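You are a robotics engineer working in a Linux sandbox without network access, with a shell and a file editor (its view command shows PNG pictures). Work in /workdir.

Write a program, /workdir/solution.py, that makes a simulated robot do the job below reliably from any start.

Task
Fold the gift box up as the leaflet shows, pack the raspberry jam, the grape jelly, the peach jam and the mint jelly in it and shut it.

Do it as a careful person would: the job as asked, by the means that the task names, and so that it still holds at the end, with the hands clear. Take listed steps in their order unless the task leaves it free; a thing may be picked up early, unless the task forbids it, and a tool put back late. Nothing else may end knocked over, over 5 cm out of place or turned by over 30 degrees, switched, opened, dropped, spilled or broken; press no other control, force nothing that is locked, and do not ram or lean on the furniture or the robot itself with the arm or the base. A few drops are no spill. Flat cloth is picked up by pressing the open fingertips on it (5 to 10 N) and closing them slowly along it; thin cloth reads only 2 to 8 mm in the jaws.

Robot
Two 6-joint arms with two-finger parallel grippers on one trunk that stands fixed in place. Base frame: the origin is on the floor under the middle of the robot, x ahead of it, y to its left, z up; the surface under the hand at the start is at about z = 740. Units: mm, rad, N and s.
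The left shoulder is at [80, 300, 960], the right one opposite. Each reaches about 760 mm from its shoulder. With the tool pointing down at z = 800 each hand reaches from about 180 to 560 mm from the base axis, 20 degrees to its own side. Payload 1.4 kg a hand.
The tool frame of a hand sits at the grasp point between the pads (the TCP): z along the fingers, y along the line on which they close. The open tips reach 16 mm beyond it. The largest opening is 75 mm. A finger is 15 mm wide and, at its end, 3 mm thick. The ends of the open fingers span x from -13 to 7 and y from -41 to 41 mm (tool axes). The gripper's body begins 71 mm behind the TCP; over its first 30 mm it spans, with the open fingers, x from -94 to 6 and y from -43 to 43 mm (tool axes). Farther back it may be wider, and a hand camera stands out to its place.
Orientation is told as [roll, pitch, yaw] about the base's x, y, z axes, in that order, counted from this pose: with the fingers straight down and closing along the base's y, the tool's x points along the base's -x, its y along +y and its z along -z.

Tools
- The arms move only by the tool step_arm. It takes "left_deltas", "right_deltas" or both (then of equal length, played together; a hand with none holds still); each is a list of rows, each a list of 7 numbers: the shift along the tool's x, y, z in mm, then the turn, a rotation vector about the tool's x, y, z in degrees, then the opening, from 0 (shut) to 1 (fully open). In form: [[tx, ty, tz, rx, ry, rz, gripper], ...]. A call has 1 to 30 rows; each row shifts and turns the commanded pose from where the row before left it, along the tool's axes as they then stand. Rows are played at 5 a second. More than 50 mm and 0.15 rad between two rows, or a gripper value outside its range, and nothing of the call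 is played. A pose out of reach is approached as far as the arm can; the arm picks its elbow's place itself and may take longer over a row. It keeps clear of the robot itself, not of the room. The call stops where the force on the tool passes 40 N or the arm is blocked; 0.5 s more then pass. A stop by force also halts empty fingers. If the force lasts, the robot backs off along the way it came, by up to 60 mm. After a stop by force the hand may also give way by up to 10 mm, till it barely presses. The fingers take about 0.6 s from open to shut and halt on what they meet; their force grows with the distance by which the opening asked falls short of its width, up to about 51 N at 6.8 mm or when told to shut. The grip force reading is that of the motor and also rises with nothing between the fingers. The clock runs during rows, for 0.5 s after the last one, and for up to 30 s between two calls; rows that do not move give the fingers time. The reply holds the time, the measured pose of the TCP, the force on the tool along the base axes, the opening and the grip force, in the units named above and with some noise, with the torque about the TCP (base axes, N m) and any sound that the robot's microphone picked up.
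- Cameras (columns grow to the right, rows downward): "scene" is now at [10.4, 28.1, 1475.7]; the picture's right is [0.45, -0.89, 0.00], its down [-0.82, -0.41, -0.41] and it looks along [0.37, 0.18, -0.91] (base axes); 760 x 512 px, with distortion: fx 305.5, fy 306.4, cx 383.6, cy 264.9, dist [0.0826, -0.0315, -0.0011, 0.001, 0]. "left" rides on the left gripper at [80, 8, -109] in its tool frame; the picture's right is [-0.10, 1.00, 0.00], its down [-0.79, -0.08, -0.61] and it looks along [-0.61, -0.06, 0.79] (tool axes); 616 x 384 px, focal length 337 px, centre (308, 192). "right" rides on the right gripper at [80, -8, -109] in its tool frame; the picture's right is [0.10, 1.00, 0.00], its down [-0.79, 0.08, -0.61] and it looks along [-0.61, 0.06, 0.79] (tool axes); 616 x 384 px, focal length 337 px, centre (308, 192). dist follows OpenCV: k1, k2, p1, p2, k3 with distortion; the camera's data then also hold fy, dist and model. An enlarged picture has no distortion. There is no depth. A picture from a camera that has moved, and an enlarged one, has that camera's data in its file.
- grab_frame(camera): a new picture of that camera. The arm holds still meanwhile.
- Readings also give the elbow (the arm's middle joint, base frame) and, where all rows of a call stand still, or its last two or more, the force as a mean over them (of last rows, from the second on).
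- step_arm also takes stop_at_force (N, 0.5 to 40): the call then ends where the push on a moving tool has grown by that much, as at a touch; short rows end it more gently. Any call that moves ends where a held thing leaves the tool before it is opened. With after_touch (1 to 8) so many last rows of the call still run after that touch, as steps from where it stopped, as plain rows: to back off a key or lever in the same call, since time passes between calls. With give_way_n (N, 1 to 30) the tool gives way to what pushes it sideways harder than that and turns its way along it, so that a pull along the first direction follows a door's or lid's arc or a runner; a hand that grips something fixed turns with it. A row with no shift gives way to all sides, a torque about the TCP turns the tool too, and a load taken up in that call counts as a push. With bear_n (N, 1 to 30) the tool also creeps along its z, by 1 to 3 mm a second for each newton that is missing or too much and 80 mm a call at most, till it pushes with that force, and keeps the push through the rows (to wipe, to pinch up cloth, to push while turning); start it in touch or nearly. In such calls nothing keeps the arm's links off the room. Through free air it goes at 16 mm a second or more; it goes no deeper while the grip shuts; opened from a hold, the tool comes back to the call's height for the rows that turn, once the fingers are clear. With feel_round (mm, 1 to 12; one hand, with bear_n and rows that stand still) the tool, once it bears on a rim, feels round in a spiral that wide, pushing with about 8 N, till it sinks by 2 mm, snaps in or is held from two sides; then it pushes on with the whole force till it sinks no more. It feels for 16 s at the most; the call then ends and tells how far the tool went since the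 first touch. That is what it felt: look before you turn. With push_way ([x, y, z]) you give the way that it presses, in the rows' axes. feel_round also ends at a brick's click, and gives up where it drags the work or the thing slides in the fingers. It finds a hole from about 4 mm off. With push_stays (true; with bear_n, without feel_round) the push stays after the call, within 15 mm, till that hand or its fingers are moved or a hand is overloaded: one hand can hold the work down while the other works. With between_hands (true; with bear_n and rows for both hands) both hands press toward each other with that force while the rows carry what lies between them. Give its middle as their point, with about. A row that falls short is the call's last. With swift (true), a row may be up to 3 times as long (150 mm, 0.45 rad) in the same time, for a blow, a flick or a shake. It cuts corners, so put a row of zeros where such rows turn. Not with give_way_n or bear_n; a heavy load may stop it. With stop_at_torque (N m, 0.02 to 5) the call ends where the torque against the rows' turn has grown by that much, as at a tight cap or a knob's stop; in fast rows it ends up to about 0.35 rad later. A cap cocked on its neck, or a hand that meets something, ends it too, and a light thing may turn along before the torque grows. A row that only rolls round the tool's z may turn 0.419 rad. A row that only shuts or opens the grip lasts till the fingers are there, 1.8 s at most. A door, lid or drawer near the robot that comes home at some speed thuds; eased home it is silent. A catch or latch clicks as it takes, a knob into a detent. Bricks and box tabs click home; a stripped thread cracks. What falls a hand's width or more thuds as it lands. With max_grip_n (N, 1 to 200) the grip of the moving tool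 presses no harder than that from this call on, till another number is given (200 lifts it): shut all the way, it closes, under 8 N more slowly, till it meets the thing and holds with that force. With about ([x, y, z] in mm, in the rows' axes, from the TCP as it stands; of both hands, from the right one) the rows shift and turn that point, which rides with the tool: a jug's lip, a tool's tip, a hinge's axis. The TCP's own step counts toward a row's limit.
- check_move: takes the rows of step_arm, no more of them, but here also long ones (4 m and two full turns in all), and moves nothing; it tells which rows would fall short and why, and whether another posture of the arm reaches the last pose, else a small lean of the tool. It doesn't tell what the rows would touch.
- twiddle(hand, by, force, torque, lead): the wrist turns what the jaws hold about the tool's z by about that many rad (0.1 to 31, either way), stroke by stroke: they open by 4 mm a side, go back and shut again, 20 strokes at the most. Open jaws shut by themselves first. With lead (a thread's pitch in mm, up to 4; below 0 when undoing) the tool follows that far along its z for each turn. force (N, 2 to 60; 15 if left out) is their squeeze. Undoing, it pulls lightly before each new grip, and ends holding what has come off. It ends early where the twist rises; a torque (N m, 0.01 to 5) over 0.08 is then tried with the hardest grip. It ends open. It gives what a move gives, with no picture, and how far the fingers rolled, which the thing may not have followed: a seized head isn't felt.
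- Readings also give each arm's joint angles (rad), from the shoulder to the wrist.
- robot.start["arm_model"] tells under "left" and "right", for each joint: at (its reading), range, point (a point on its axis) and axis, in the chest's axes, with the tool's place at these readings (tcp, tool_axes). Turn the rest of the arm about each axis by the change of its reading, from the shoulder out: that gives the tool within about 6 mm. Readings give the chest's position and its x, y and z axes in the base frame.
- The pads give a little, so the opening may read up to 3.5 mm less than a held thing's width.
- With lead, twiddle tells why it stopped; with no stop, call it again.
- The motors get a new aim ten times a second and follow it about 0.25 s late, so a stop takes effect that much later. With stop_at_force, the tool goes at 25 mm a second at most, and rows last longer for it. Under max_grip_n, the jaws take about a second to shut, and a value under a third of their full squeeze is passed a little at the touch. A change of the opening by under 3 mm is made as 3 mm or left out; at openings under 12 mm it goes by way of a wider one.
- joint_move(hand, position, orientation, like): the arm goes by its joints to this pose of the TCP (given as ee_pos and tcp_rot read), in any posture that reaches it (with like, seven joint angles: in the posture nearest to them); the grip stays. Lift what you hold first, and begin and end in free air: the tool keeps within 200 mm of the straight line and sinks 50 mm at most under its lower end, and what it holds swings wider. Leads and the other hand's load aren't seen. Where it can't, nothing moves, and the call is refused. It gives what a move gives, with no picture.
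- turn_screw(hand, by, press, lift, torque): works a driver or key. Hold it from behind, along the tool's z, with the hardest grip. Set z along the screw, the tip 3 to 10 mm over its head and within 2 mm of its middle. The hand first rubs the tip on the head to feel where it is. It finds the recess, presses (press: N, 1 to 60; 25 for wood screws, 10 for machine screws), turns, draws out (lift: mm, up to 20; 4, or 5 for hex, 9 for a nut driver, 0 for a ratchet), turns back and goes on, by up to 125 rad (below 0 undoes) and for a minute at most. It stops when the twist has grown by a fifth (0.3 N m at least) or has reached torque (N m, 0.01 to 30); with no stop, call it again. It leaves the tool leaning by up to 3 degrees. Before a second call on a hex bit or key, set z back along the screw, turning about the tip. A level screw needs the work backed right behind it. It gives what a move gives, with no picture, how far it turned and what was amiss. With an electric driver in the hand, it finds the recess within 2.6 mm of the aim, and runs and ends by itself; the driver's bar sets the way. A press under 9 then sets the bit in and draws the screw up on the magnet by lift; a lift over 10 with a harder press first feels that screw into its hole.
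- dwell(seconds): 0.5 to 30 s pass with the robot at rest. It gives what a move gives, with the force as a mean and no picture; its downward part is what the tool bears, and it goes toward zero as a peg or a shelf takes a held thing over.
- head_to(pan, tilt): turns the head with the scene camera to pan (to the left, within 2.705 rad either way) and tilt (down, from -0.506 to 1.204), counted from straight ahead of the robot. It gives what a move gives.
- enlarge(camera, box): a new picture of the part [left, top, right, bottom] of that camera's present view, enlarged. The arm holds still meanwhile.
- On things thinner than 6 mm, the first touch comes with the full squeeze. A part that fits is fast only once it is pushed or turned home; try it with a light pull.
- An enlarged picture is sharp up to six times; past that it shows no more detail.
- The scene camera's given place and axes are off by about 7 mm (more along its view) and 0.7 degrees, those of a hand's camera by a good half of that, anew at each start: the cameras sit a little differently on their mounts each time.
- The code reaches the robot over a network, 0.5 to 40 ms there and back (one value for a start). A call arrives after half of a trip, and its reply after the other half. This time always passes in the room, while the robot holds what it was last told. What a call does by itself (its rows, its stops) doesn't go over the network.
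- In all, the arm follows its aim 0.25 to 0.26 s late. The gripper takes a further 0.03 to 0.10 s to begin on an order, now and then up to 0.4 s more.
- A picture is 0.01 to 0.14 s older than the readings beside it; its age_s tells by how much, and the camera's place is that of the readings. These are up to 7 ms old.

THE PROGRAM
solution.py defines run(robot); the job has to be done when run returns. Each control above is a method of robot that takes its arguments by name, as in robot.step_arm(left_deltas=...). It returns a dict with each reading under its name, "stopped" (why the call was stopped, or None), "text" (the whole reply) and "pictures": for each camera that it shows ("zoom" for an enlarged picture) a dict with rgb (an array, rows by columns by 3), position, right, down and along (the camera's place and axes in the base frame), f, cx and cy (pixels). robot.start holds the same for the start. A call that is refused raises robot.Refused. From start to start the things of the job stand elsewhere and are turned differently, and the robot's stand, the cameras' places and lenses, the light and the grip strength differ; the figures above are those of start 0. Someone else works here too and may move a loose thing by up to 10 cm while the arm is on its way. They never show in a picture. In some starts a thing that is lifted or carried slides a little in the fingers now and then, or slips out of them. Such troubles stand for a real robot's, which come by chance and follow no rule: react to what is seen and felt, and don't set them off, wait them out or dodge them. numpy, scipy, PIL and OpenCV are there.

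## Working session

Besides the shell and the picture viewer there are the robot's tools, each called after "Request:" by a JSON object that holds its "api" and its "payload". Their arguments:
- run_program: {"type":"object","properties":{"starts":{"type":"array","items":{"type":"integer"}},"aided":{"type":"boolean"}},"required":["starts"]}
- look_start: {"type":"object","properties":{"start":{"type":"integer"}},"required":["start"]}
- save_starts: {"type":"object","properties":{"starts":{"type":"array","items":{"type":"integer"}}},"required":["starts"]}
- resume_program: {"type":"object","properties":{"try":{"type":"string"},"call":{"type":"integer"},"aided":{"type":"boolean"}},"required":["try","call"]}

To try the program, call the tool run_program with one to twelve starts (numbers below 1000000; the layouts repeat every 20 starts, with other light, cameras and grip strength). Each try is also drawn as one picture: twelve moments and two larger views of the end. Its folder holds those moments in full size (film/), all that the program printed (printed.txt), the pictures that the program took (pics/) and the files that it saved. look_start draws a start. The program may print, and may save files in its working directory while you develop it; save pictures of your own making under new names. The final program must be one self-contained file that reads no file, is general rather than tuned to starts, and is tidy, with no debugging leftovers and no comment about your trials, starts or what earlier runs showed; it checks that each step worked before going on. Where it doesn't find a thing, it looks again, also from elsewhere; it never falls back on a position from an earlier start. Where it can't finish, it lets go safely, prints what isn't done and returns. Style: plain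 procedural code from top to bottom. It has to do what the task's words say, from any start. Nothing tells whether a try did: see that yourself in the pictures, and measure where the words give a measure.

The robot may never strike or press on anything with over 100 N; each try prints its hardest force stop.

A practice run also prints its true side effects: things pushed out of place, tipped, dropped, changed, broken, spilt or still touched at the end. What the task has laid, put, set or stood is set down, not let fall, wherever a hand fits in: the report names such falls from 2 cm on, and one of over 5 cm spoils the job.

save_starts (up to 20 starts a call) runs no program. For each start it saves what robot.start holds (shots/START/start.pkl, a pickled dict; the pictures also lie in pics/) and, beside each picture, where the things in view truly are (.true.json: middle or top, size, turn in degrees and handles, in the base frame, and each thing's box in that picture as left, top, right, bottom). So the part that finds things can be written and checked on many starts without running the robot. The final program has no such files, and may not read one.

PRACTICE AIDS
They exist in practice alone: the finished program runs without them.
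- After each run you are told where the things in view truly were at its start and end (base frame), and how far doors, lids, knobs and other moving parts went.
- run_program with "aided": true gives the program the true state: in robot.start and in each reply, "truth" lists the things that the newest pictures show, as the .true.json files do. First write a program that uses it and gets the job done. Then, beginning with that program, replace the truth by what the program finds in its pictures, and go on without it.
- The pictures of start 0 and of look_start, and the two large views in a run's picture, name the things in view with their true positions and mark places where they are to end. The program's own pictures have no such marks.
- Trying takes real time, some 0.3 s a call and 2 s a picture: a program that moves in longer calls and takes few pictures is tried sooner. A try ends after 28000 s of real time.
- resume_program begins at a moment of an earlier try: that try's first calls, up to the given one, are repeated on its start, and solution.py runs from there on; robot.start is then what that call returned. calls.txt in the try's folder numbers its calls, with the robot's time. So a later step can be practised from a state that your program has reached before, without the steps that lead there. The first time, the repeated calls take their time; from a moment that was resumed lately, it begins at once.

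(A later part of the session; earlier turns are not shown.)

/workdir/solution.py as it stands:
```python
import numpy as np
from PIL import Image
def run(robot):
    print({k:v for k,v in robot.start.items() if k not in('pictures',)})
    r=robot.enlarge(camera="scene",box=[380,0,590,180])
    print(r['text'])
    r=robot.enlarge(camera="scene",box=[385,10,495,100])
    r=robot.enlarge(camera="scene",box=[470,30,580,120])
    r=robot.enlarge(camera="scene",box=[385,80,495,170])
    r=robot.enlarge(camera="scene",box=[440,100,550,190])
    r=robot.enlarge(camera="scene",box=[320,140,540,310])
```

View /tmp/m0.png

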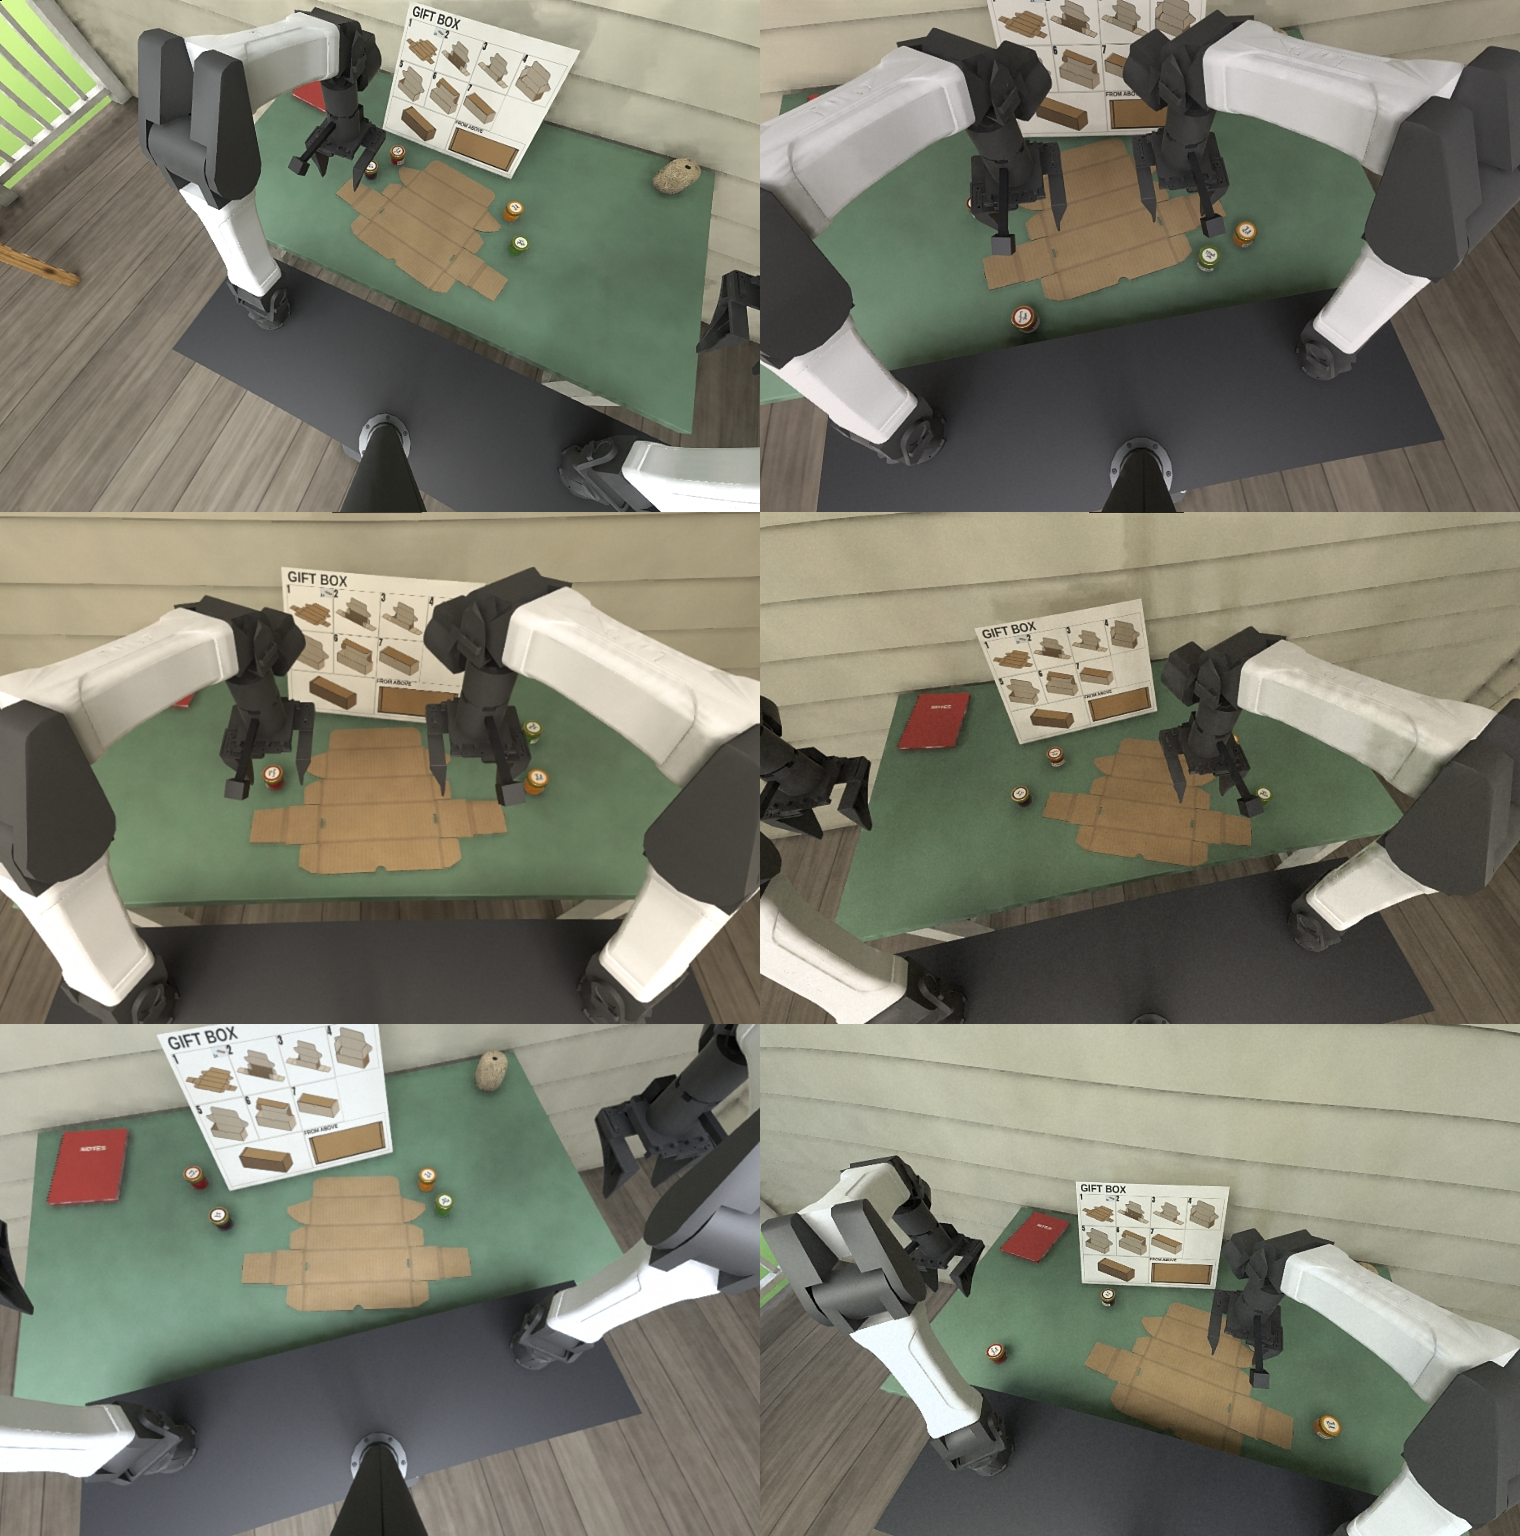

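View /tmp/m1.png

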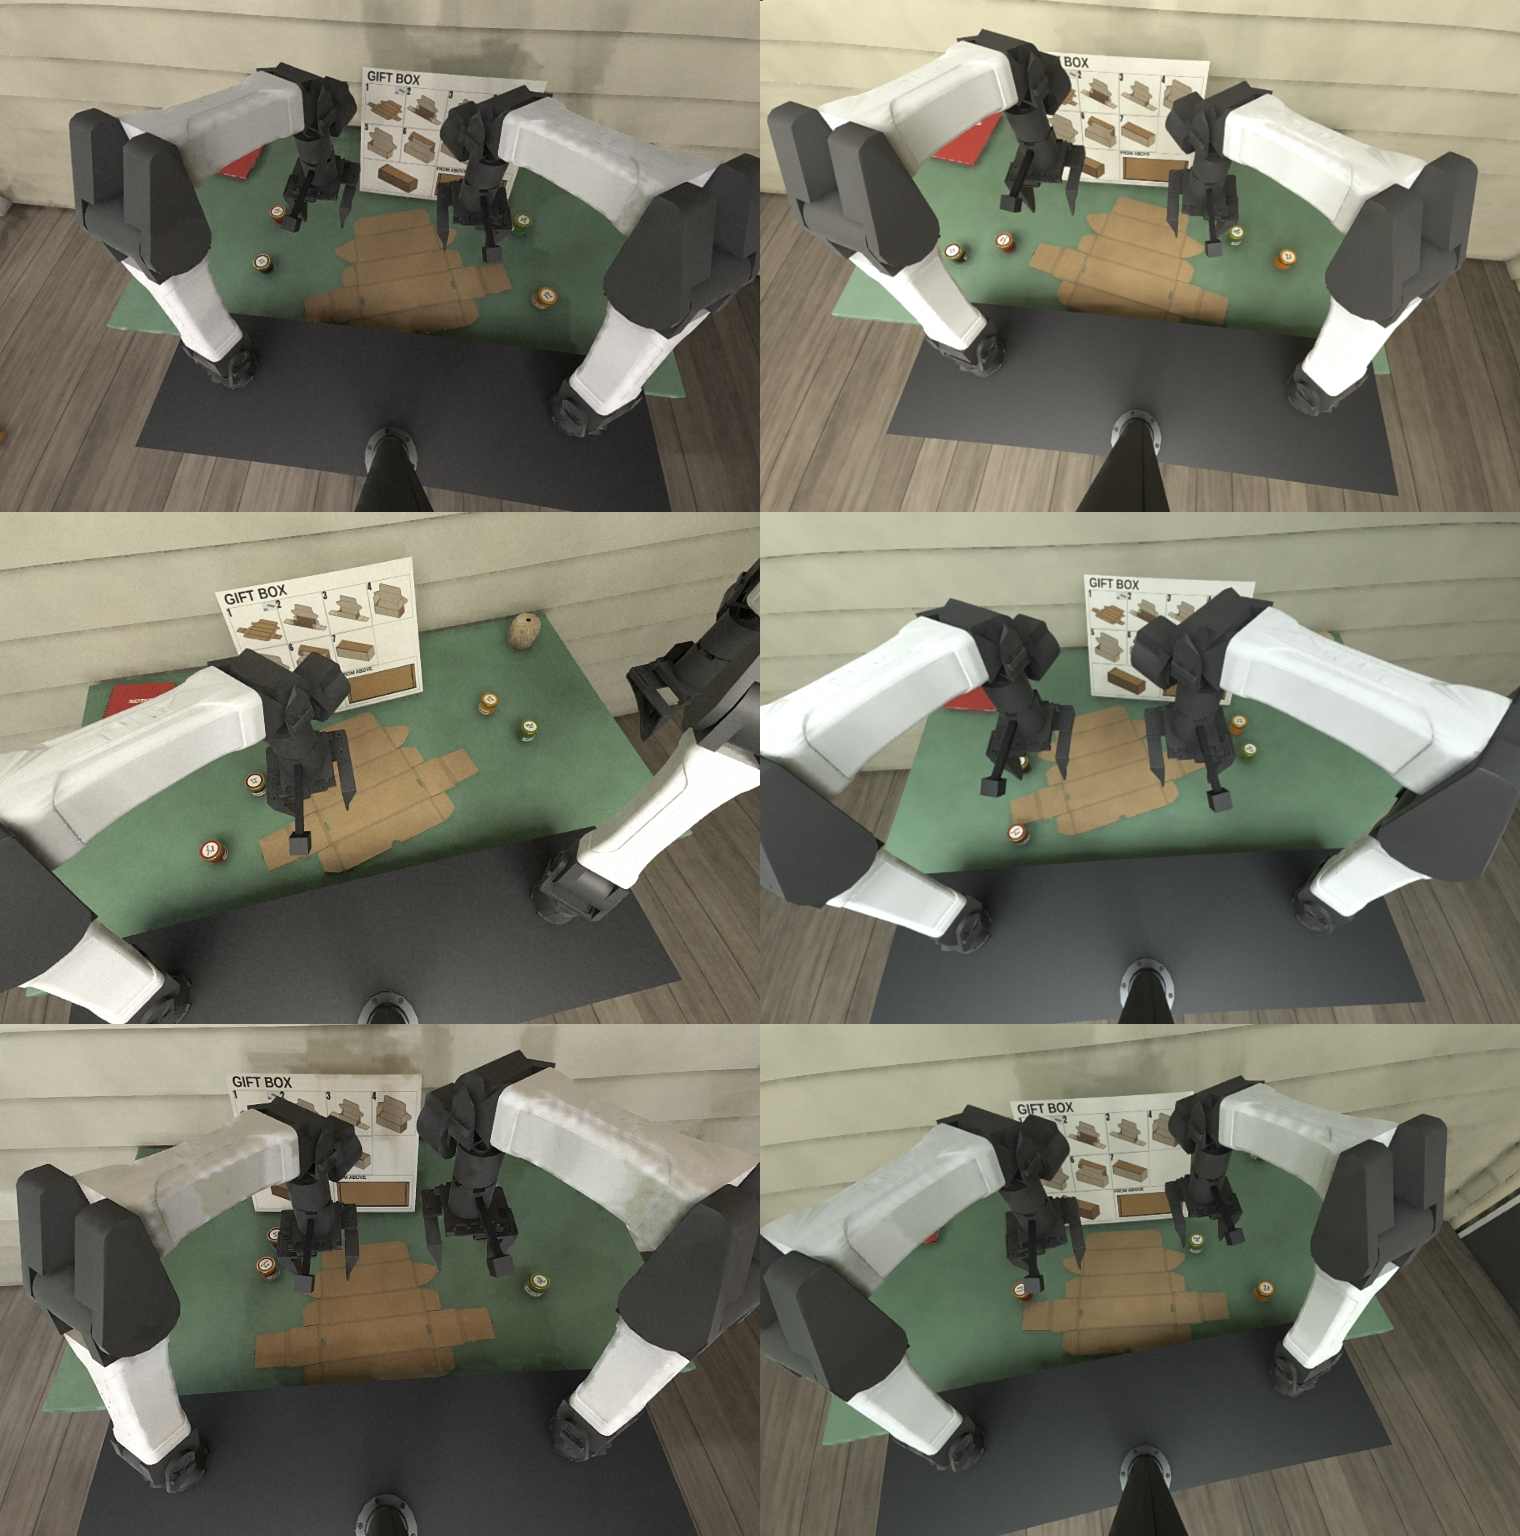

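View /tmp/m2.png

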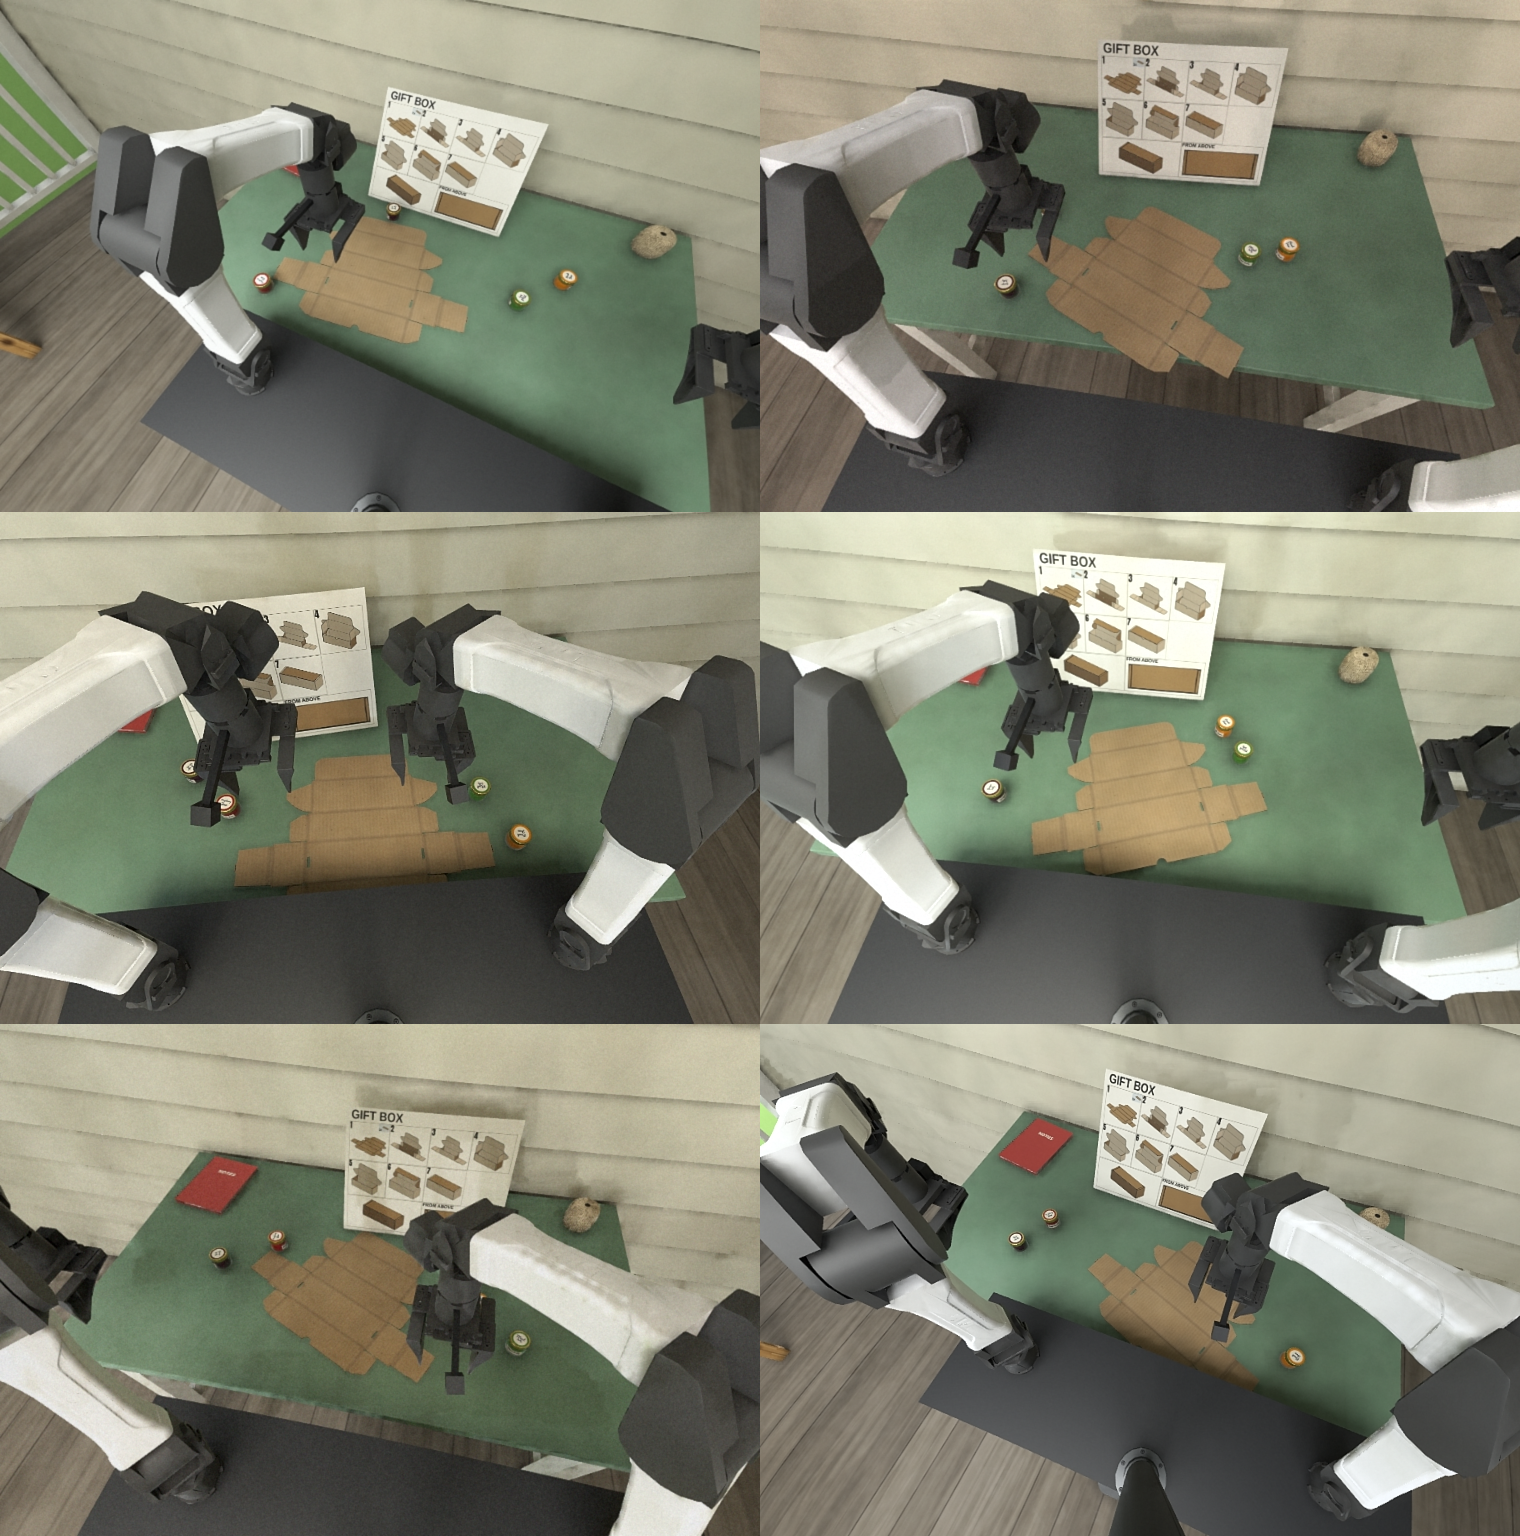

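```bash
cd /workdir; mkdir -p dev; cat > dev/geo.py <<'EOF'
import json,pickle,numpy as np,collections,cv2
acc=collections.defaultdict(list)
for s in range(20):
    T={}
    for f in ['scene','left','right']:
        j=json.load(open(f'shots/{s}/pics/000_{f}.true.json'))
        for t in list(j.values())[-1]: T[t['name']]=t
    b=T['gift box']; th=np.radians(b['yaw']+90); c=np.array(b['centre'])
    R=np.array([[np.cos(th),-np.sin(th),0],[np.sin(th),np.cos(th),0],[0,0,1]])
    for n,t in T.items():
        if 'gift' in n:
            for k in('centre','pivot','top'):
                if k in t: acc[n,k].append(R.T@(np.array(t[k])-c))
            if 'handles' in t: acc[n,'h'].append(R.T@(np.array(t['handles'][0])-c))
            if 'axis' in t: acc[n,'ax'].append(R.T@np.array(t['axis']))
            if 'shut_open' in t: acc[n,'so'].append(t['shut_open']+[0])
    print(s,[(n[:4],np.round(R.T@(np.array(t['centre'])-c))[:2].tolist()) for n,t in T.items() if 'gift' not in n])
for k in sorted(acc): print(k,np.round(np.mean(acc[k],0),1),len(acc[k]))
EOF
python3 dev/geo.py; python3 -c "import mujoco" ; pip list 2>/dev/null; cat runs/001_start0/pics/006_zoom.json
```

```text
0 [('rasp', [166.0, 192.0]), ('grap', [76.0, 221.0]), ('peac', [204.0, -167.0]), ('mint', [122.0, -229.0])]
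1 [('rasp', [-123.0, 200.0]), ('grap', [147.0, 235.0]), ('peac', [-100.0, -267.0]), ('mint', [-125.0, -175.0])]
2 [('rasp', [103.0, 219.0]), ('grap', [223.0, 282.0]), ('peac', [64.0, -335.0]), ('mint', [197.0, -357.0])]
3 [('rasp', [134.0, 268.0]), ('grap', [1.0, 316.0]), ('peac', [250.0, -202.0]), ('mint', [89.0, -283.0])]
4 [('rasp', [231.0, 378.0]), ('grap', [117.0, 309.0]), ('peac', [213.0, -176.0]), ('mint', [139.0, -210.0])]
5 [('rasp', [-96.0, 474.0]), ('grap', [170.0, 285.0]), ('peac', [37.0, -319.0]), ('mint', [189.0, -151.0])]
6 [('rasp', [282.0, 305.0]), ('grap', [136.0, 349.0]), ('peac', [-77.0, -312.0]), ('mint', [132.0, -334.0])]
7 [('rasp', [-2.0, 329.0]), ('grap', [-68.0, 430.0]), ('peac', [176.0, -370.0]), ('mint', [208.0, -236.0])]
8 [('rasp', [46.0, 340.0]), ('grap', [155.0, 218.0]), ('peac', [108.0, -377.0]), ('mint', [-3.0, -413.0])]
9 [('rasp', [-65.0, 243.0]), ('grap', [122.0, 207.0]), ('peac', [45.0, -385.0]), ('mint', [-47.0, -369.0])]
10 [('rasp', [193.0, 230.0]), ('grap', [275.0, 207.0]), ('peac', [230.0, -323.0]), ('mint', [67.0, -379.0])]
11 [('rasp', [57.0, 258.0]), ('grap', [187.0, 290.0]), ('peac', [28.0, -350.0]), ('mint', [179.0, -197.0])]
12 [('rasp', [-66.0, 261.0]), ('grap', [270.0, 9.0]), ('peac', [177.0, -479.0]), ('mint', [82.0, -374.0])]
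13 [('rasp', [86.0, 288.0]), ('grap', [-127.0, 223.0]), ('peac', [290.0, -238.0]), ('mint', [231.0, -174.0])]
14 [('rasp', [128.0, 282.0]), ('grap', [219.0, 365.0]), ('peac', [13.0, -311.0]), ('mint', [126.0, -255.0])]
15 [('grap', [118.0, 328.0]), ('peac', [187.0, -226.0]), ('mint', [105.0, -242.0])]
16 [('rasp', [62.0, 250.0]), ('grap', [-65.0, 324.0]), ('peac', [198.0, -272.0]), ('mint', [160.0, -389.0])]
17 [('rasp', [4.0, 446.0]), ('grap', [-110.0, 451.0]), ('peac', [122.0, -284.0]), ('mint', [272.0, -21.0])]
18 [('rasp', [84.0, 191.0]), ('grap', [208.0, 195.0]), ('peac', [195.0, -258.0]), ('mint', [72.0, -396.0])]
19 [('rasp', [-0.0, 393.0]), ('grap', [122.0, 287.0]), ('peac', [137.0, -200.0]), ('mint', [162.0, -293.0])]
('gift box', 'centre') [0. 0. 0.] 20
('gift box back wall', 'ax') [ 0. -1.  0.] 15
('gift box back wall', 'centre') [74.2  0.   0. ] 15
('gift box back wall', 'pivot') [41.4 -0.   0. ] 15
('gift box back wall', 'so') [90.  0.  0.] 15
('gift box front wall', 'ax') [0. 1. 0.] 16
('gift box front wall', 'centre') [-73.8   0.2   0. ] 16
('gift box front wall', 'pivot') [-41.5   0.1   0. ] 16
('gift box front wall', 'so') [90.  0.  0.] 16
('gift box inside', 'top') [4.1 0.  2. ] 20
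('gift box left back ear', 'ax') [1. 0. 0.] 15
('gift box left back ear', 'centre') [ 72.2 137.7   0. ] 15
('gift box left back ear', 'h') [ 68.9 149.3   0. ] 15
('gift box left back ear', 'pivot') [ 75.  119.9   0. ] 15
('gift box left back ear', 'so') [90.  0.  0.] 15
('gift box left front ear', 'ax') [ 1. -0.  0.] 14
('gift box left front ear', 'centre') [-71.9 137.8   0. ] 14
('gift box left front ear', 'h') [-68.4 149.5   0. ] 14
('gift box left front ear', 'pivot') [-74.6 120.    0. ] 14
('gift box left front ear', 'so') [90.  0.  0.] 14
('gift box left inner wall', 'ax') [1. 0. 0.] 14
('gift box left inner wall', 'centre') [  0.3 226.8   0. ] 14
('gift box left inner wall', 'h') [  0.5 251.1   0. ] 14
('gift box left inner wall', 'pivot') [  0.3 195.1   0. ] 14
('gift box left inner wall', 'so') [90.  0.  0.] 14
('gift box left lid wing', 'ax') [1. 0. 0.] 10
('gift box left lid wing', 'centre') [144.9 134.9   0. ] 10
('gift box left lid wing', 'h') [155.6 159.5   0. ] 10
('gift box left lid wing', 'pivot') [144.9 112.    0. ] 10
('gift box left lid wing', 'so') [90.  0.  0.] 10
('gift box left outer wall', 'ax') [1. 0. 0.] 15
('gift box left outer wall', 'centre') [  0.2 155.9   0. ] 15
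('gift box left outer wall', 'pivot') [1.000e-01 1.234e+02 0.000e+00] 15
('gift box left outer wall', 'so') [90.  0.  0.] 15
('gift box left wall top', 'ax') [1. 0. 0.] 15
('gift box left wall top', 'centre') [1.000e-01 1.918e+02 0.000e+00] 15
('gift box left wall top', 'pivot') [  0.2 188.4   0. ] 15
('gift box left wall top', 'so') [90.  0.  0.] 15
('gift box lid', 'ax') [ 0. -1.  0.] 10
('gift box lid', 'centre') [ 1.464e+02 -1.000e-01  0.000e+00] 10
('gift box lid', 'pivot') [106.2   0.    0. ] 10
('gift box lid', 'so') [90.  0.  0.] 10
('gift box right back ear', 'ax') [-1. -0.  0.] 10
('gift box right back ear', 'centre') [  72.3 -137.8    0. ] 10
('gift box right back ear', 'h') [  68.8 -149.6    0. ] 10
('gift box right back ear', 'pivot') [  74.8 -120.     0. ] 10
('gift box right back ear', 'so') [90.  0.  0.] 10
('gift box right front ear', 'ax') [-1. -0.  0.] 16
('gift box right front ear', 'centre') [ -72.2 -137.6    0. ] 16
('gift box right front ear', 'h') [ -69.1 -149.2    0. ] 16
('gift box right front ear', 'pivot') [ -74.9 -119.6    0. ] 16
('gift box right front ear', 'so') [90.  0.  0.] 16
('gift box right inner wall', 'ax') [-1. -0.  0.] 13
('gift box right inner wall', 'centre') [-1.000e-01 -2.268e+02  0.000e+00] 13
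('gift box right inner wall', 'h') [-2.00e-01 -2.51e+02  0.00e+00] 13
('gift box right inner wall', 'pivot') [-1.00e-01 -1.95e+02  0.00e+00] 13
('gift box right inner wall', 'so') [90.  0.  0.] 13
('gift box right lid wing', 'ax') [-1. -0.  0.] 9
('gift box right lid wing', 'centre') [ 144.9 -135.     0. ] 9
('gift box right lid wing', 'h') [ 151.6 -159.9    0. ] 9
('gift box right lid wing', 'pivot') [ 144.9 -112.     0. ] 9
('gift box right lid wing', 'so') [90.  0.  0.] 9
('gift box right outer wall', 'ax') [-1.  0.  0.] 14
('gift box right outer wall', 'centre') [-1.000e-01 -1.559e+02  0.000e+00] 14
('gift box right outer wall', 'pivot') [  -0.2 -123.3    0. ] 14
('gift box right outer wall', 'so') [90.  0.  0.] 14
('gift box right wall top', 'ax') [-1.  0.  0.] 12
('gift box right wall top', 'centre') [-1.000e-01 -1.919e+02  0.000e+00] 12
('gift box right wall top', 'pivot') [-1.000e-01 -1.882e+02  0.000e+00] 12
('gift box right wall top', 'so') [90.  0.  0.] 12
('gift box tuck flap', 'ax') [-0. -1.  0.] 3
('gift box tuck flap', 'centre') [215.1  -0.6   0. ] 3
('gift box tuck flap', 'h') [236.2  -0.5   0. ] 3
('gift box tuck flap', 'pivot') [185.8  -0.4   0. ] 3
('gift box tuck flap', 'so') [90.  0.  0.] 3
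{"position": [10.4, 28.1, 1475.7], "right": [0.4463, -0.8949, 0.0], "down": [-0.8165, -0.4072, -0.4093], "along": [0.3663, 0.1827, -0.9124], "f": 932.2, "cx": 242.9, "cy": 373.9, "age_s": 0.111}
```

View /tmp/rect.png

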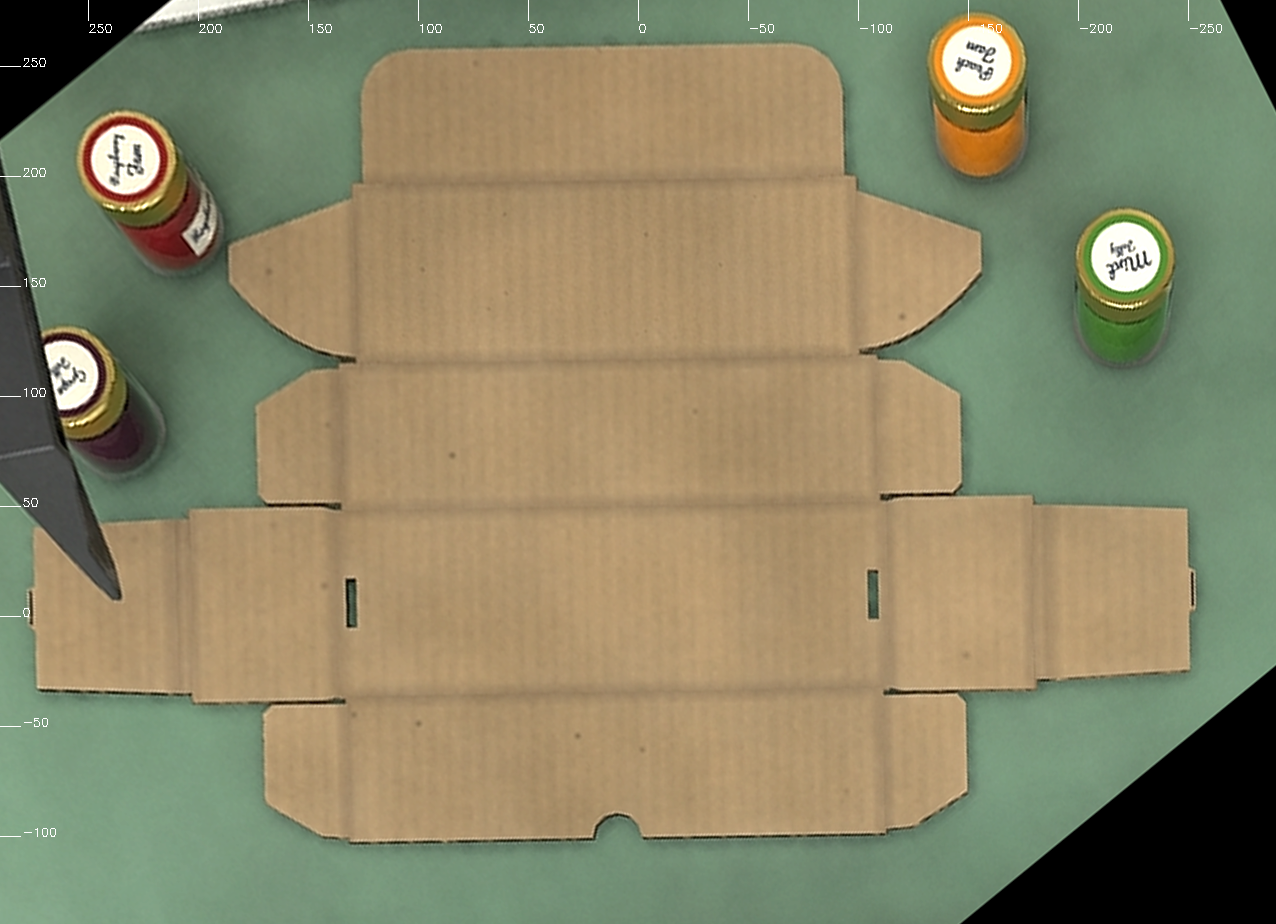

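```bash
cd /workdir; cat > dev/lib0.py <<'EOF'
import numpy as np, cv2, time, pickle
from scipy.spatial.transform import Rotation as Rot
np.set_printoptions(precision=1,suppress=True,linewidth=200)
DOWN=np.diag([-1.,1,-1])
def rpy(a): return Rot.from_euler('xyz',a).as_matrix()@DOWN
def rv(v): return Rot.from_rotvec(v).as_matrix()
def logm(R): return Rot.from_matrix(R).as_rotvec()
def Rx(d): return rv([np.radians(d),0,0])
def Ry(d): return rv([0,np.radians(d),0])
def Rz(d): return rv([0,0,np.radians(d)])
EOF
cat dev/lib0.py > solution.py; cat >> solution.py <<'EOF'
def run(robot):
    r=robot.start
    cmd={h:(np.array(r[h+'_ee_pos']),rpy(r[h+'_tcp_rot'])) for h in('left','right')}
    def rows(h,p,R,g,n):
        p0,R0=cmd[h]; out=[]; w=logm(R0.T@R)/n
        for i in range(n):
            Ri=R0@rv(w*i)
            out.append(list(Ri.T@(np.array(p)-p0)/n)+list(np.degrees(w))+[g])
        cmd[h]=(np.array(p,float),R)
        return [[float(x) for x in o] for o in out]
    def show(r):
        for h in('left','right'):
            print(h,'err',np.array(r[h+'_ee_pos'])-cmd[h][0],np.degrees(logm(rpy(r[h+'_tcp_rot'])@cmd[h][1].T)),'F',r[h+'_force'],r[h+'_joint angles'])
        print(r['t'],r['stopped'],list(r.get('pictures',{}).keys()), 'truth' in r)
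    t=time.time()
    r=robot.step_arm(left_deltas=rows('left',[350,120,900],DOWN,1,15),right_deltas=rows('right',[350,-200,900],DOWN,1,15))
    print(r['text']); print(r.keys()); show(r); print(time.time()-t)
    for i in range(3):
        r=robot.step_arm(left_deltas=[[0,0,0,0,0,0,1]],right_deltas=[[0,0,0,0,0,0,1]]); show(r)
    for i in range(6):
        r=robot.step_arm(left_deltas=rows('left',[350+2*(i+1),120,900],DOWN,1,1),right_deltas=rows('right',[350,-200,900+2*(i+1)],DOWN,1,1)); show(r)
    r=robot.head_to(pan=0,tilt=1.1); print(r['text'])
    # right hand horizontal, pointing left, seen from above
    r=robot.step_arm(left_deltas=rows('left',[330,400,950],DOWN,1,20),right_deltas=rows('right',[400,0,950],Rx(80)@DOWN,1,20)); show(r)
    r=robot.enlarge(camera='scene',box=[330,130,570,290])
    r=robot.step_arm(right_deltas=rows('right',[400,0,950],Rx(80)@DOWN@Rz(90),1,20)); show(r)
    r=robot.enlarge(camera='scene',box=[330,130,570,290])
    r=robot.step_arm(right_deltas=rows('right',[400,0,950],Rx(80)@DOWN@Rz(90),0,5)); show(r)
    r=robot.enlarge(camera='scene',box=[330,130,570,290])
    r=robot.grab_frame(camera='right')
    print(r['text'])
    print(robot.check_move(right_deltas=[[0,0,500,0,0,0,0]])['text'])
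EOF
```

```text
(no output)
```

Request:
{"api": "run_program", "payload": {"starts": [2], "aided": true}}

```text
start 2: the program ran to its end; ended at 22 s after 19 calls; force stops 0; side effects: none; picture: runs/003_start2/film.png
truly, at the start (base frame, mm): gift box middle [384.0, -2.0, 741.0], turned -88.0 degrees; raspberry jam middle [479.0, 220.0, 761.0], turned -178.0 degrees; gift box inside top [388.0, -2.0, 743.0], turned -88.0 degrees; grape jelly middle [597.0, 288.0, 761.0], turned 22.0 degrees; peach jam middle [460.0, -335.0, 761.0], turned -1.0 degrees; mint jelly middle [593.0, -352.0, 761.0], turned -43.0 degrees; gift box left outer wall middle [379.0, 154.0, 741.0], turned to -0.0 degrees (shut 90.0, open 0.0); gift box left wall top middle [378.0, 190.0, 741.0], turned to -0.0 degrees (shut 90.0, open 0.0); gift box left front ear middle [308.0, 133.0, 741.0], turned to -0.0 degrees (shut 90.0, open 0.0); gift box left inner wall middle [377.0, 224.0, 741.0], turned to -0.0 degrees (shut 90.0, open 0.0); gift box left back ear middle [452.0, 138.0, 741.0], turned to 0.0 degrees (shut 90.0, open 0.0); gift box right front ear middle [316.0, -142.0, 741.0], turned to -0.0 degrees (shut 90.0, open 0.0); gift box left lid wing middle [525.0, 137.0, 741.0], turned to 0.0 degrees (shut 90.0, open 0.0); gift box front wall middle [310.0, -4.0, 741.0], turned to -0.0 degrees (shut 90.0, open 0.0); gift box right outer wall middle [388.0, -158.0, 741.0], turned to -0.0 degrees (shut 90.0, open 0.0); gift box right wall top middle [389.0, -194.0, 741.0], turned to -0.0 degrees (shut 90.0, open 0.0)
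truly, at the end (base frame, mm): gift box middle [384.0, -2.0, 741.0], turned -88.0 degrees; raspberry jam middle [479.0, 220.0, 761.0], turned -178.0 degrees; gift box inside top [388.0, -2.0, 743.0], turned -88.0 degrees; grape jelly middle [597.0, 288.0, 761.0], turned 22.0 degrees; peach jam middle [460.0, -335.0, 761.0], turned -1.0 degrees; gift box back wall middle [458.0, 0.0, 741.0], turned to -0.0 degrees (shut 90.0, open 0.0); gift box front wall middle [310.0, -4.0, 741.0], turned to -0.0 degrees (shut 90.0, open 0.0); gift box lid middle [530.0, 2.0, 741.0], turned to -0.0 degrees (shut 90.0, open 0.0); gift box right back ear middle [460.0, -138.0, 741.0], turned to 0.0 degrees (shut 90.0, open 0.0); gift box right outer wall middle [388.0, -158.0, 741.0], turned to -0.0 degrees (shut 90.0, open 0.0); gift box left back ear middle [452.0, 138.0, 741.0], turned to 0.0 degrees (shut 90.0, open 0.0); gift box right front ear middle [316.0, -142.0, 741.0], turned to -0.0 degrees (shut 90.0, open 0.0); gift box right lid wing middle [532.0, -133.0, 741.0], turned to 0.0 degrees (shut 90.0, open 0.0); gift box left outer wall middle [379.0, 154.0, 741.0], turned to -0.0 degrees (shut 90.0, open 0.0); gift box left front ear middle [308.0, 133.0, 741.0], turned to -0.0 degrees (shut 90.0, open 0.0); gift box right wall top middle [389.0, -194.0, 741.0], turned to -0.0 degrees (shut 90.0, open 0.0)
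truly, parts that move: gift box left outer wall turns from 90 (shut) to 0 (open) degrees: -0 at the start, -0 to -0 on the way, -0 at the end; gift box left wall top turns from 90 (shut) to 0 (open) degrees: -0 at the start, -0 to -0 on the way, -0 at the end; gift box left front ear turns from 90 (shut) to 0 (open) degrees: -0 at the start, -0 to -0 on the way, -0 at the end; gift box left inner wall turns from 90 (shut) to 0 (open) degrees: -0 at the start, -0 to -0 on the way, -0 at the end; gift box left back ear turns from 90 (shut) to 0 (open) degrees: 0 at the start, 0 to 0 on the way, 0 at the end; gift box right front ear turns from 90 (shut) to 0 (open) degrees: -0 at the start, -0 to -0 on the way, -0 at the end; gift box left lid wing turns from 90 (shut) to 0 (open) degrees: 0 at the start, 0 to 0 on the way, 0 at the end; gift box front wall turns from 90 (shut) to 0 (open) degrees: -0 at the start, -0 to -0 on the way, -0 at the end
 [0.489, 0.466, 0.0, 1.567, 1.105, 1.571, 0.489]
right err [ 1.   0.1 -0.4] [ 0.1 -0.1  0. ] F [-0.4, 0.4, -0.4] [0.29, 0.328, 0.0, 1.74, 1.07, 1.571, 0.29]
7.9 None [] True
left err [ 0.4 -0.8 -1. ] [ 0.  -0.2  0. ] F [-1.3, 1.1, -0.5] [0.487, 0.473, 0.0, 1.56, 1.105, 1.573, 0.487]
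right err [ 0.4  0.4 -0.1] [ 0.1 -0.2  0. ] F [-0.4, -0.4, -1.5] [0.291, 0.323, 0.0, 1.737, 1.079, 1.571, 0.291]
8.6 None [] True
left err [ 0.3 -0.8 -0.6] [-0.1 -0.2 -0. ] F [-1.6, 1.1, -0.3] [0.483, 0.48, 0.0, 1.548, 1.108, 1.573, 0.483]
right err [ 0.6  0.2 -0.7] [ 0.1 -0.1  0. ] F [0.4, -0.4, -0.8] [0.291, 0.323, 0.0, 1.731, 1.086, 1.571, 0.29]
9.3 None [] True
left err [ 0.8 -0.9 -0.3] [ 0.  -0.2  0. ] F [-1.1, 0.6, -0.3] [0.482, 0.487, 0.0, 1.538, 1.114, 1.573, 0.48]
right err [ 0.8 -0.2 -0.7] [ 0.1 -0.1  0. ] F [0.0, -0.2, -0.9] [0.29, 0.321, 0.0, 1.726, 1.093, 1.571, 0.29]
10.0 None [] True
t: 11.1
left_ee_pos: [362.8, 119.0, 899.7]
left_tcp_rot: [-0.002, -0.003, 0.0]
left_force: [-1.5, -0.4, -0.5]
left_wrist_torque: [0.0, -0.01, 0.02]
left_finger_gap: 75.0
left_grip_force: 0.1
left_joint angles: [0.482, 0.487, 0.0, 1.538, 1.114, 1.573, 0.482]
left_elbow: [187.1, 234.2, 1192.9]
right_ee_pos: [350.9, -200.2, 911.3]
right_tcp_rot: [0.002, -0.003, 0.0]
right_force: [0.7, 0.0, 0.3]
right_wrist_torque: [-0.01, 0.02, -0.03]
right_finger_gap: 75.0
right_grip_force: 0.1
right_joint angles: [0.29, 0.321, 0.0, 1.726, 1.093, 1.571, 0.29]
right_elbow: [159.0, -271.1, 1210.9]
chest position: [-0.1, 0.1, 960.0]
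chest axes: [[1.0, 0.0, 0.0], [0.0, 1.0, 0.0], [0.0, 0.0, 1.0]]
head pan, tilt: [0.0, 1.1]
left err [-0.6  0.7 -1. ] [0.5 0.  0.1] F [-0.7, 0.2, -0.2] [-0.307, 0.222, 0.0, 1.702, 1.216, 1.58, -0.305]
right err [ 0.5 -0.7  0.3] [-0.1 -0.4 -0.1] F [-0.1, 0.6, 0.7] [0.34, 0.545, 0.0, 2.014, -0.499, 0.384, 1.107]
15.6 None [] True
left err [-0.6  0.7 -0.8] [0.5 0.  0.2] F [0.1, 0.6, -1.1] [-0.307, 0.222, 0.0, 1.702, 1.216, 1.58, -0.304]
right err [  4.5 -12.6  -1.4] [ -3.5 -18.8   7.2] F [-0.9, -1.0, 0.6] [0.307, 0.56, 0.0, 2.058, -0.255, 0.349, 2.047]
20.2 None [] True
left err [-0.6  0.7 -0.8] [0.5 0.  0.2] F [0.2, -0.8, 0.5] [-0.307, 0.222, 0.0, 1.702, 1.216, 1.58, -0.304]
right err [  4.5 -12.7  -1.3] [ -3.5 -18.7   7.2] F [0.0, 0.1, -0.4] [0.307, 0.56, 0.0, 2.058, -0.251, 0.349, 2.046]
22.1 None [] True
taken
right hand would fall short: row 1 (row 1: joint 6 at its end (1 is at the shoulder); short by 492.0 mm and 0.017 rad; no clear posture reaches the last pose from here)
```

```bash
cd /workdir; ls runs runs/003_start2/pics; head -40 runs/003_start2/printed.txt | cut -c1-400; python3 -c "
from PIL import Image
import glob
f=sorted(glob.glob('runs/003_start2/pics/*.png'))[3:]
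W=Image.new('RGB',(1520,1024))
for i,x in enumerate(f): W.paste(Image.open(x),((i%2)*760,(i//2)*512))
W.save('/tmp/a.png')"
```

```text
runs:
001_start0
003_start2

runs/003_start2/pics:
000_left.json
000_left.png
000_right.json
000_right.png
000_scene.json
000_scene.png
015_zoom.json
015_zoom.png
018_zoom.json
018_zoom.png
020_zoom.json
020_zoom.png
021_right.json
021_right.png
t: 3.6
left_ee_pos: [349.9, 120.4, 900.5]
left_tcp_rot: [0.0, -0.002, -0.003]
left_force: [0.8, 0.4, 0.2]
left_wrist_torque: [0.02, 0.01, -0.04]
left_finger_gap: 75.0
left_grip_force: 0.0
left_joint angles: [0.494, 0.445, 0.0, 1.595, 1.1, 1.571, 0.49]
left_elbow: [178.0, 236.9, 1198.1]
right_ee_pos: [350.3, -199.2, 900.4]
right_tcp_rot: [0.002, -0.003, 0.0]
right_force: [0.4, -0.2, 0.8]
right_wrist_torque: [-0.02, 0.01, 0.01]
right_finger_gap: 75.0
right_grip_force: 0.1
right_joint angles: [0.291, 0.33, 0.0, 1.759, 1.049, 1.571, 0.293]
right_elbow: [161.0, -270.0, 1210.2]
left joints allow a turn about the tool's z of: [2.618, -1.571]
right joints allow a turn about the tool's z of: [1.745, -2.443]
chest position: [-0.1, 0.1, 960.0]
chest axes: [[1.0, 0.0, 0.0], [0.0, 1.0, 0.0], [0.0, 0.0, 1.0]]
head pan, tilt: [-0.019, 1.011]
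dict_keys(['stopped', 'text', 't', 'left_ee_pos', 'left_tcp_rot', 'left_force', 'left_wrist_torque', 'left_finger_gap', 'left_grip_force', 'left_joint angles', 'left_elbow', 'right_ee_pos', 'right_tcp_rot', 'right_force', 'right_wrist_torque', 'right_finger_gap', 'right_grip_force', 'right_joint angles', 'right_elbow', "left joints allow a turn about the tool's z of", "right joints allow a turn ab
left err [-0.1  0.4  0.5] [-0.  -0.1 -0.2] F [0.8, 0.4, 0.2] [0.494, 0.445, 0.0, 1.595, 1.1, 1.571, 0.49]
right err [0.3 0.8 0.4] [ 0.1 -0.2  0. ] F [0.4, -0.2, 0.8] [0.291, 0.33, 0.0, 1.759, 1.049, 1.571, 0.293]
3.6 None [] True
2.3194127082824707
left err [-0.1  0.4  0.5] [-0.  -0.1 -0.2] F [0.0, 1.0, 0.5] [0.494, 0.445, 0.0, 1.595, 1.1, 1.571, 0.49]
right err [0.2 0.7 0.4] [ 0.1 -0.2  0. ] F [-0.5, 0.3, 1.5] [0.291, 0.33, 0.0, 1.759, 1.049, 1.571, 0.293]
4.3 None [] True
left err [-0.1  0.4  0.5] [-0.  -0.1 -0.2] F [0.0, 0.4, 0.5] [0.494, 0.445, 0.0, 1.595, 1.1, 1.571, 0.49]
right err [0.1 0.7 0.4] [ 0.1 -0.2  0. ] F [0.1, 0.4, 0.9] [0.291, 0.33, 0.0, 1.759, 1.049, 1.571, 0.293]
5.0 None [] True
left err [-0.1  0.5  0.5] [-0.  -0.1 -0.2] F [1.0, -0.2, -0.1] [0.494, 0.445, 0.0, 1.595, 1.1, 1.571, 0.49]
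right err [0.1 0.7 0.4] [ 0.1 -0.2 -0.1] F [-0.7, 0.5, -0.1] [0.291, 0.33, 0.0, 1.759, 1.049, 1.571, 0.293]
5.7 None [] True
left err [-0.5  0.1  0. ] [-0.  -0.1 -0.2] F [-0.7, 0.6, -0.3] [0.492, 0.45, 0.0, 1.59, 1.101, 1.571, 0.49]
right err [ 0.   0.8 -1.1] [ 0.1 -0.1  0. ] F [-0.5, 0.3, -0.5] [0.293, 0.33, 0.0, 1.758, 1.052, 1.571, 0.293]
6.4 None [] True
left err [ 0.  -0.8 -0.3] [-0.  -0.1 -0.1] F [-2.8, 1.2, -1.0] [0.492, 0.461, 0.0, 1.576, 1.103, 1.571, 0.49]
```

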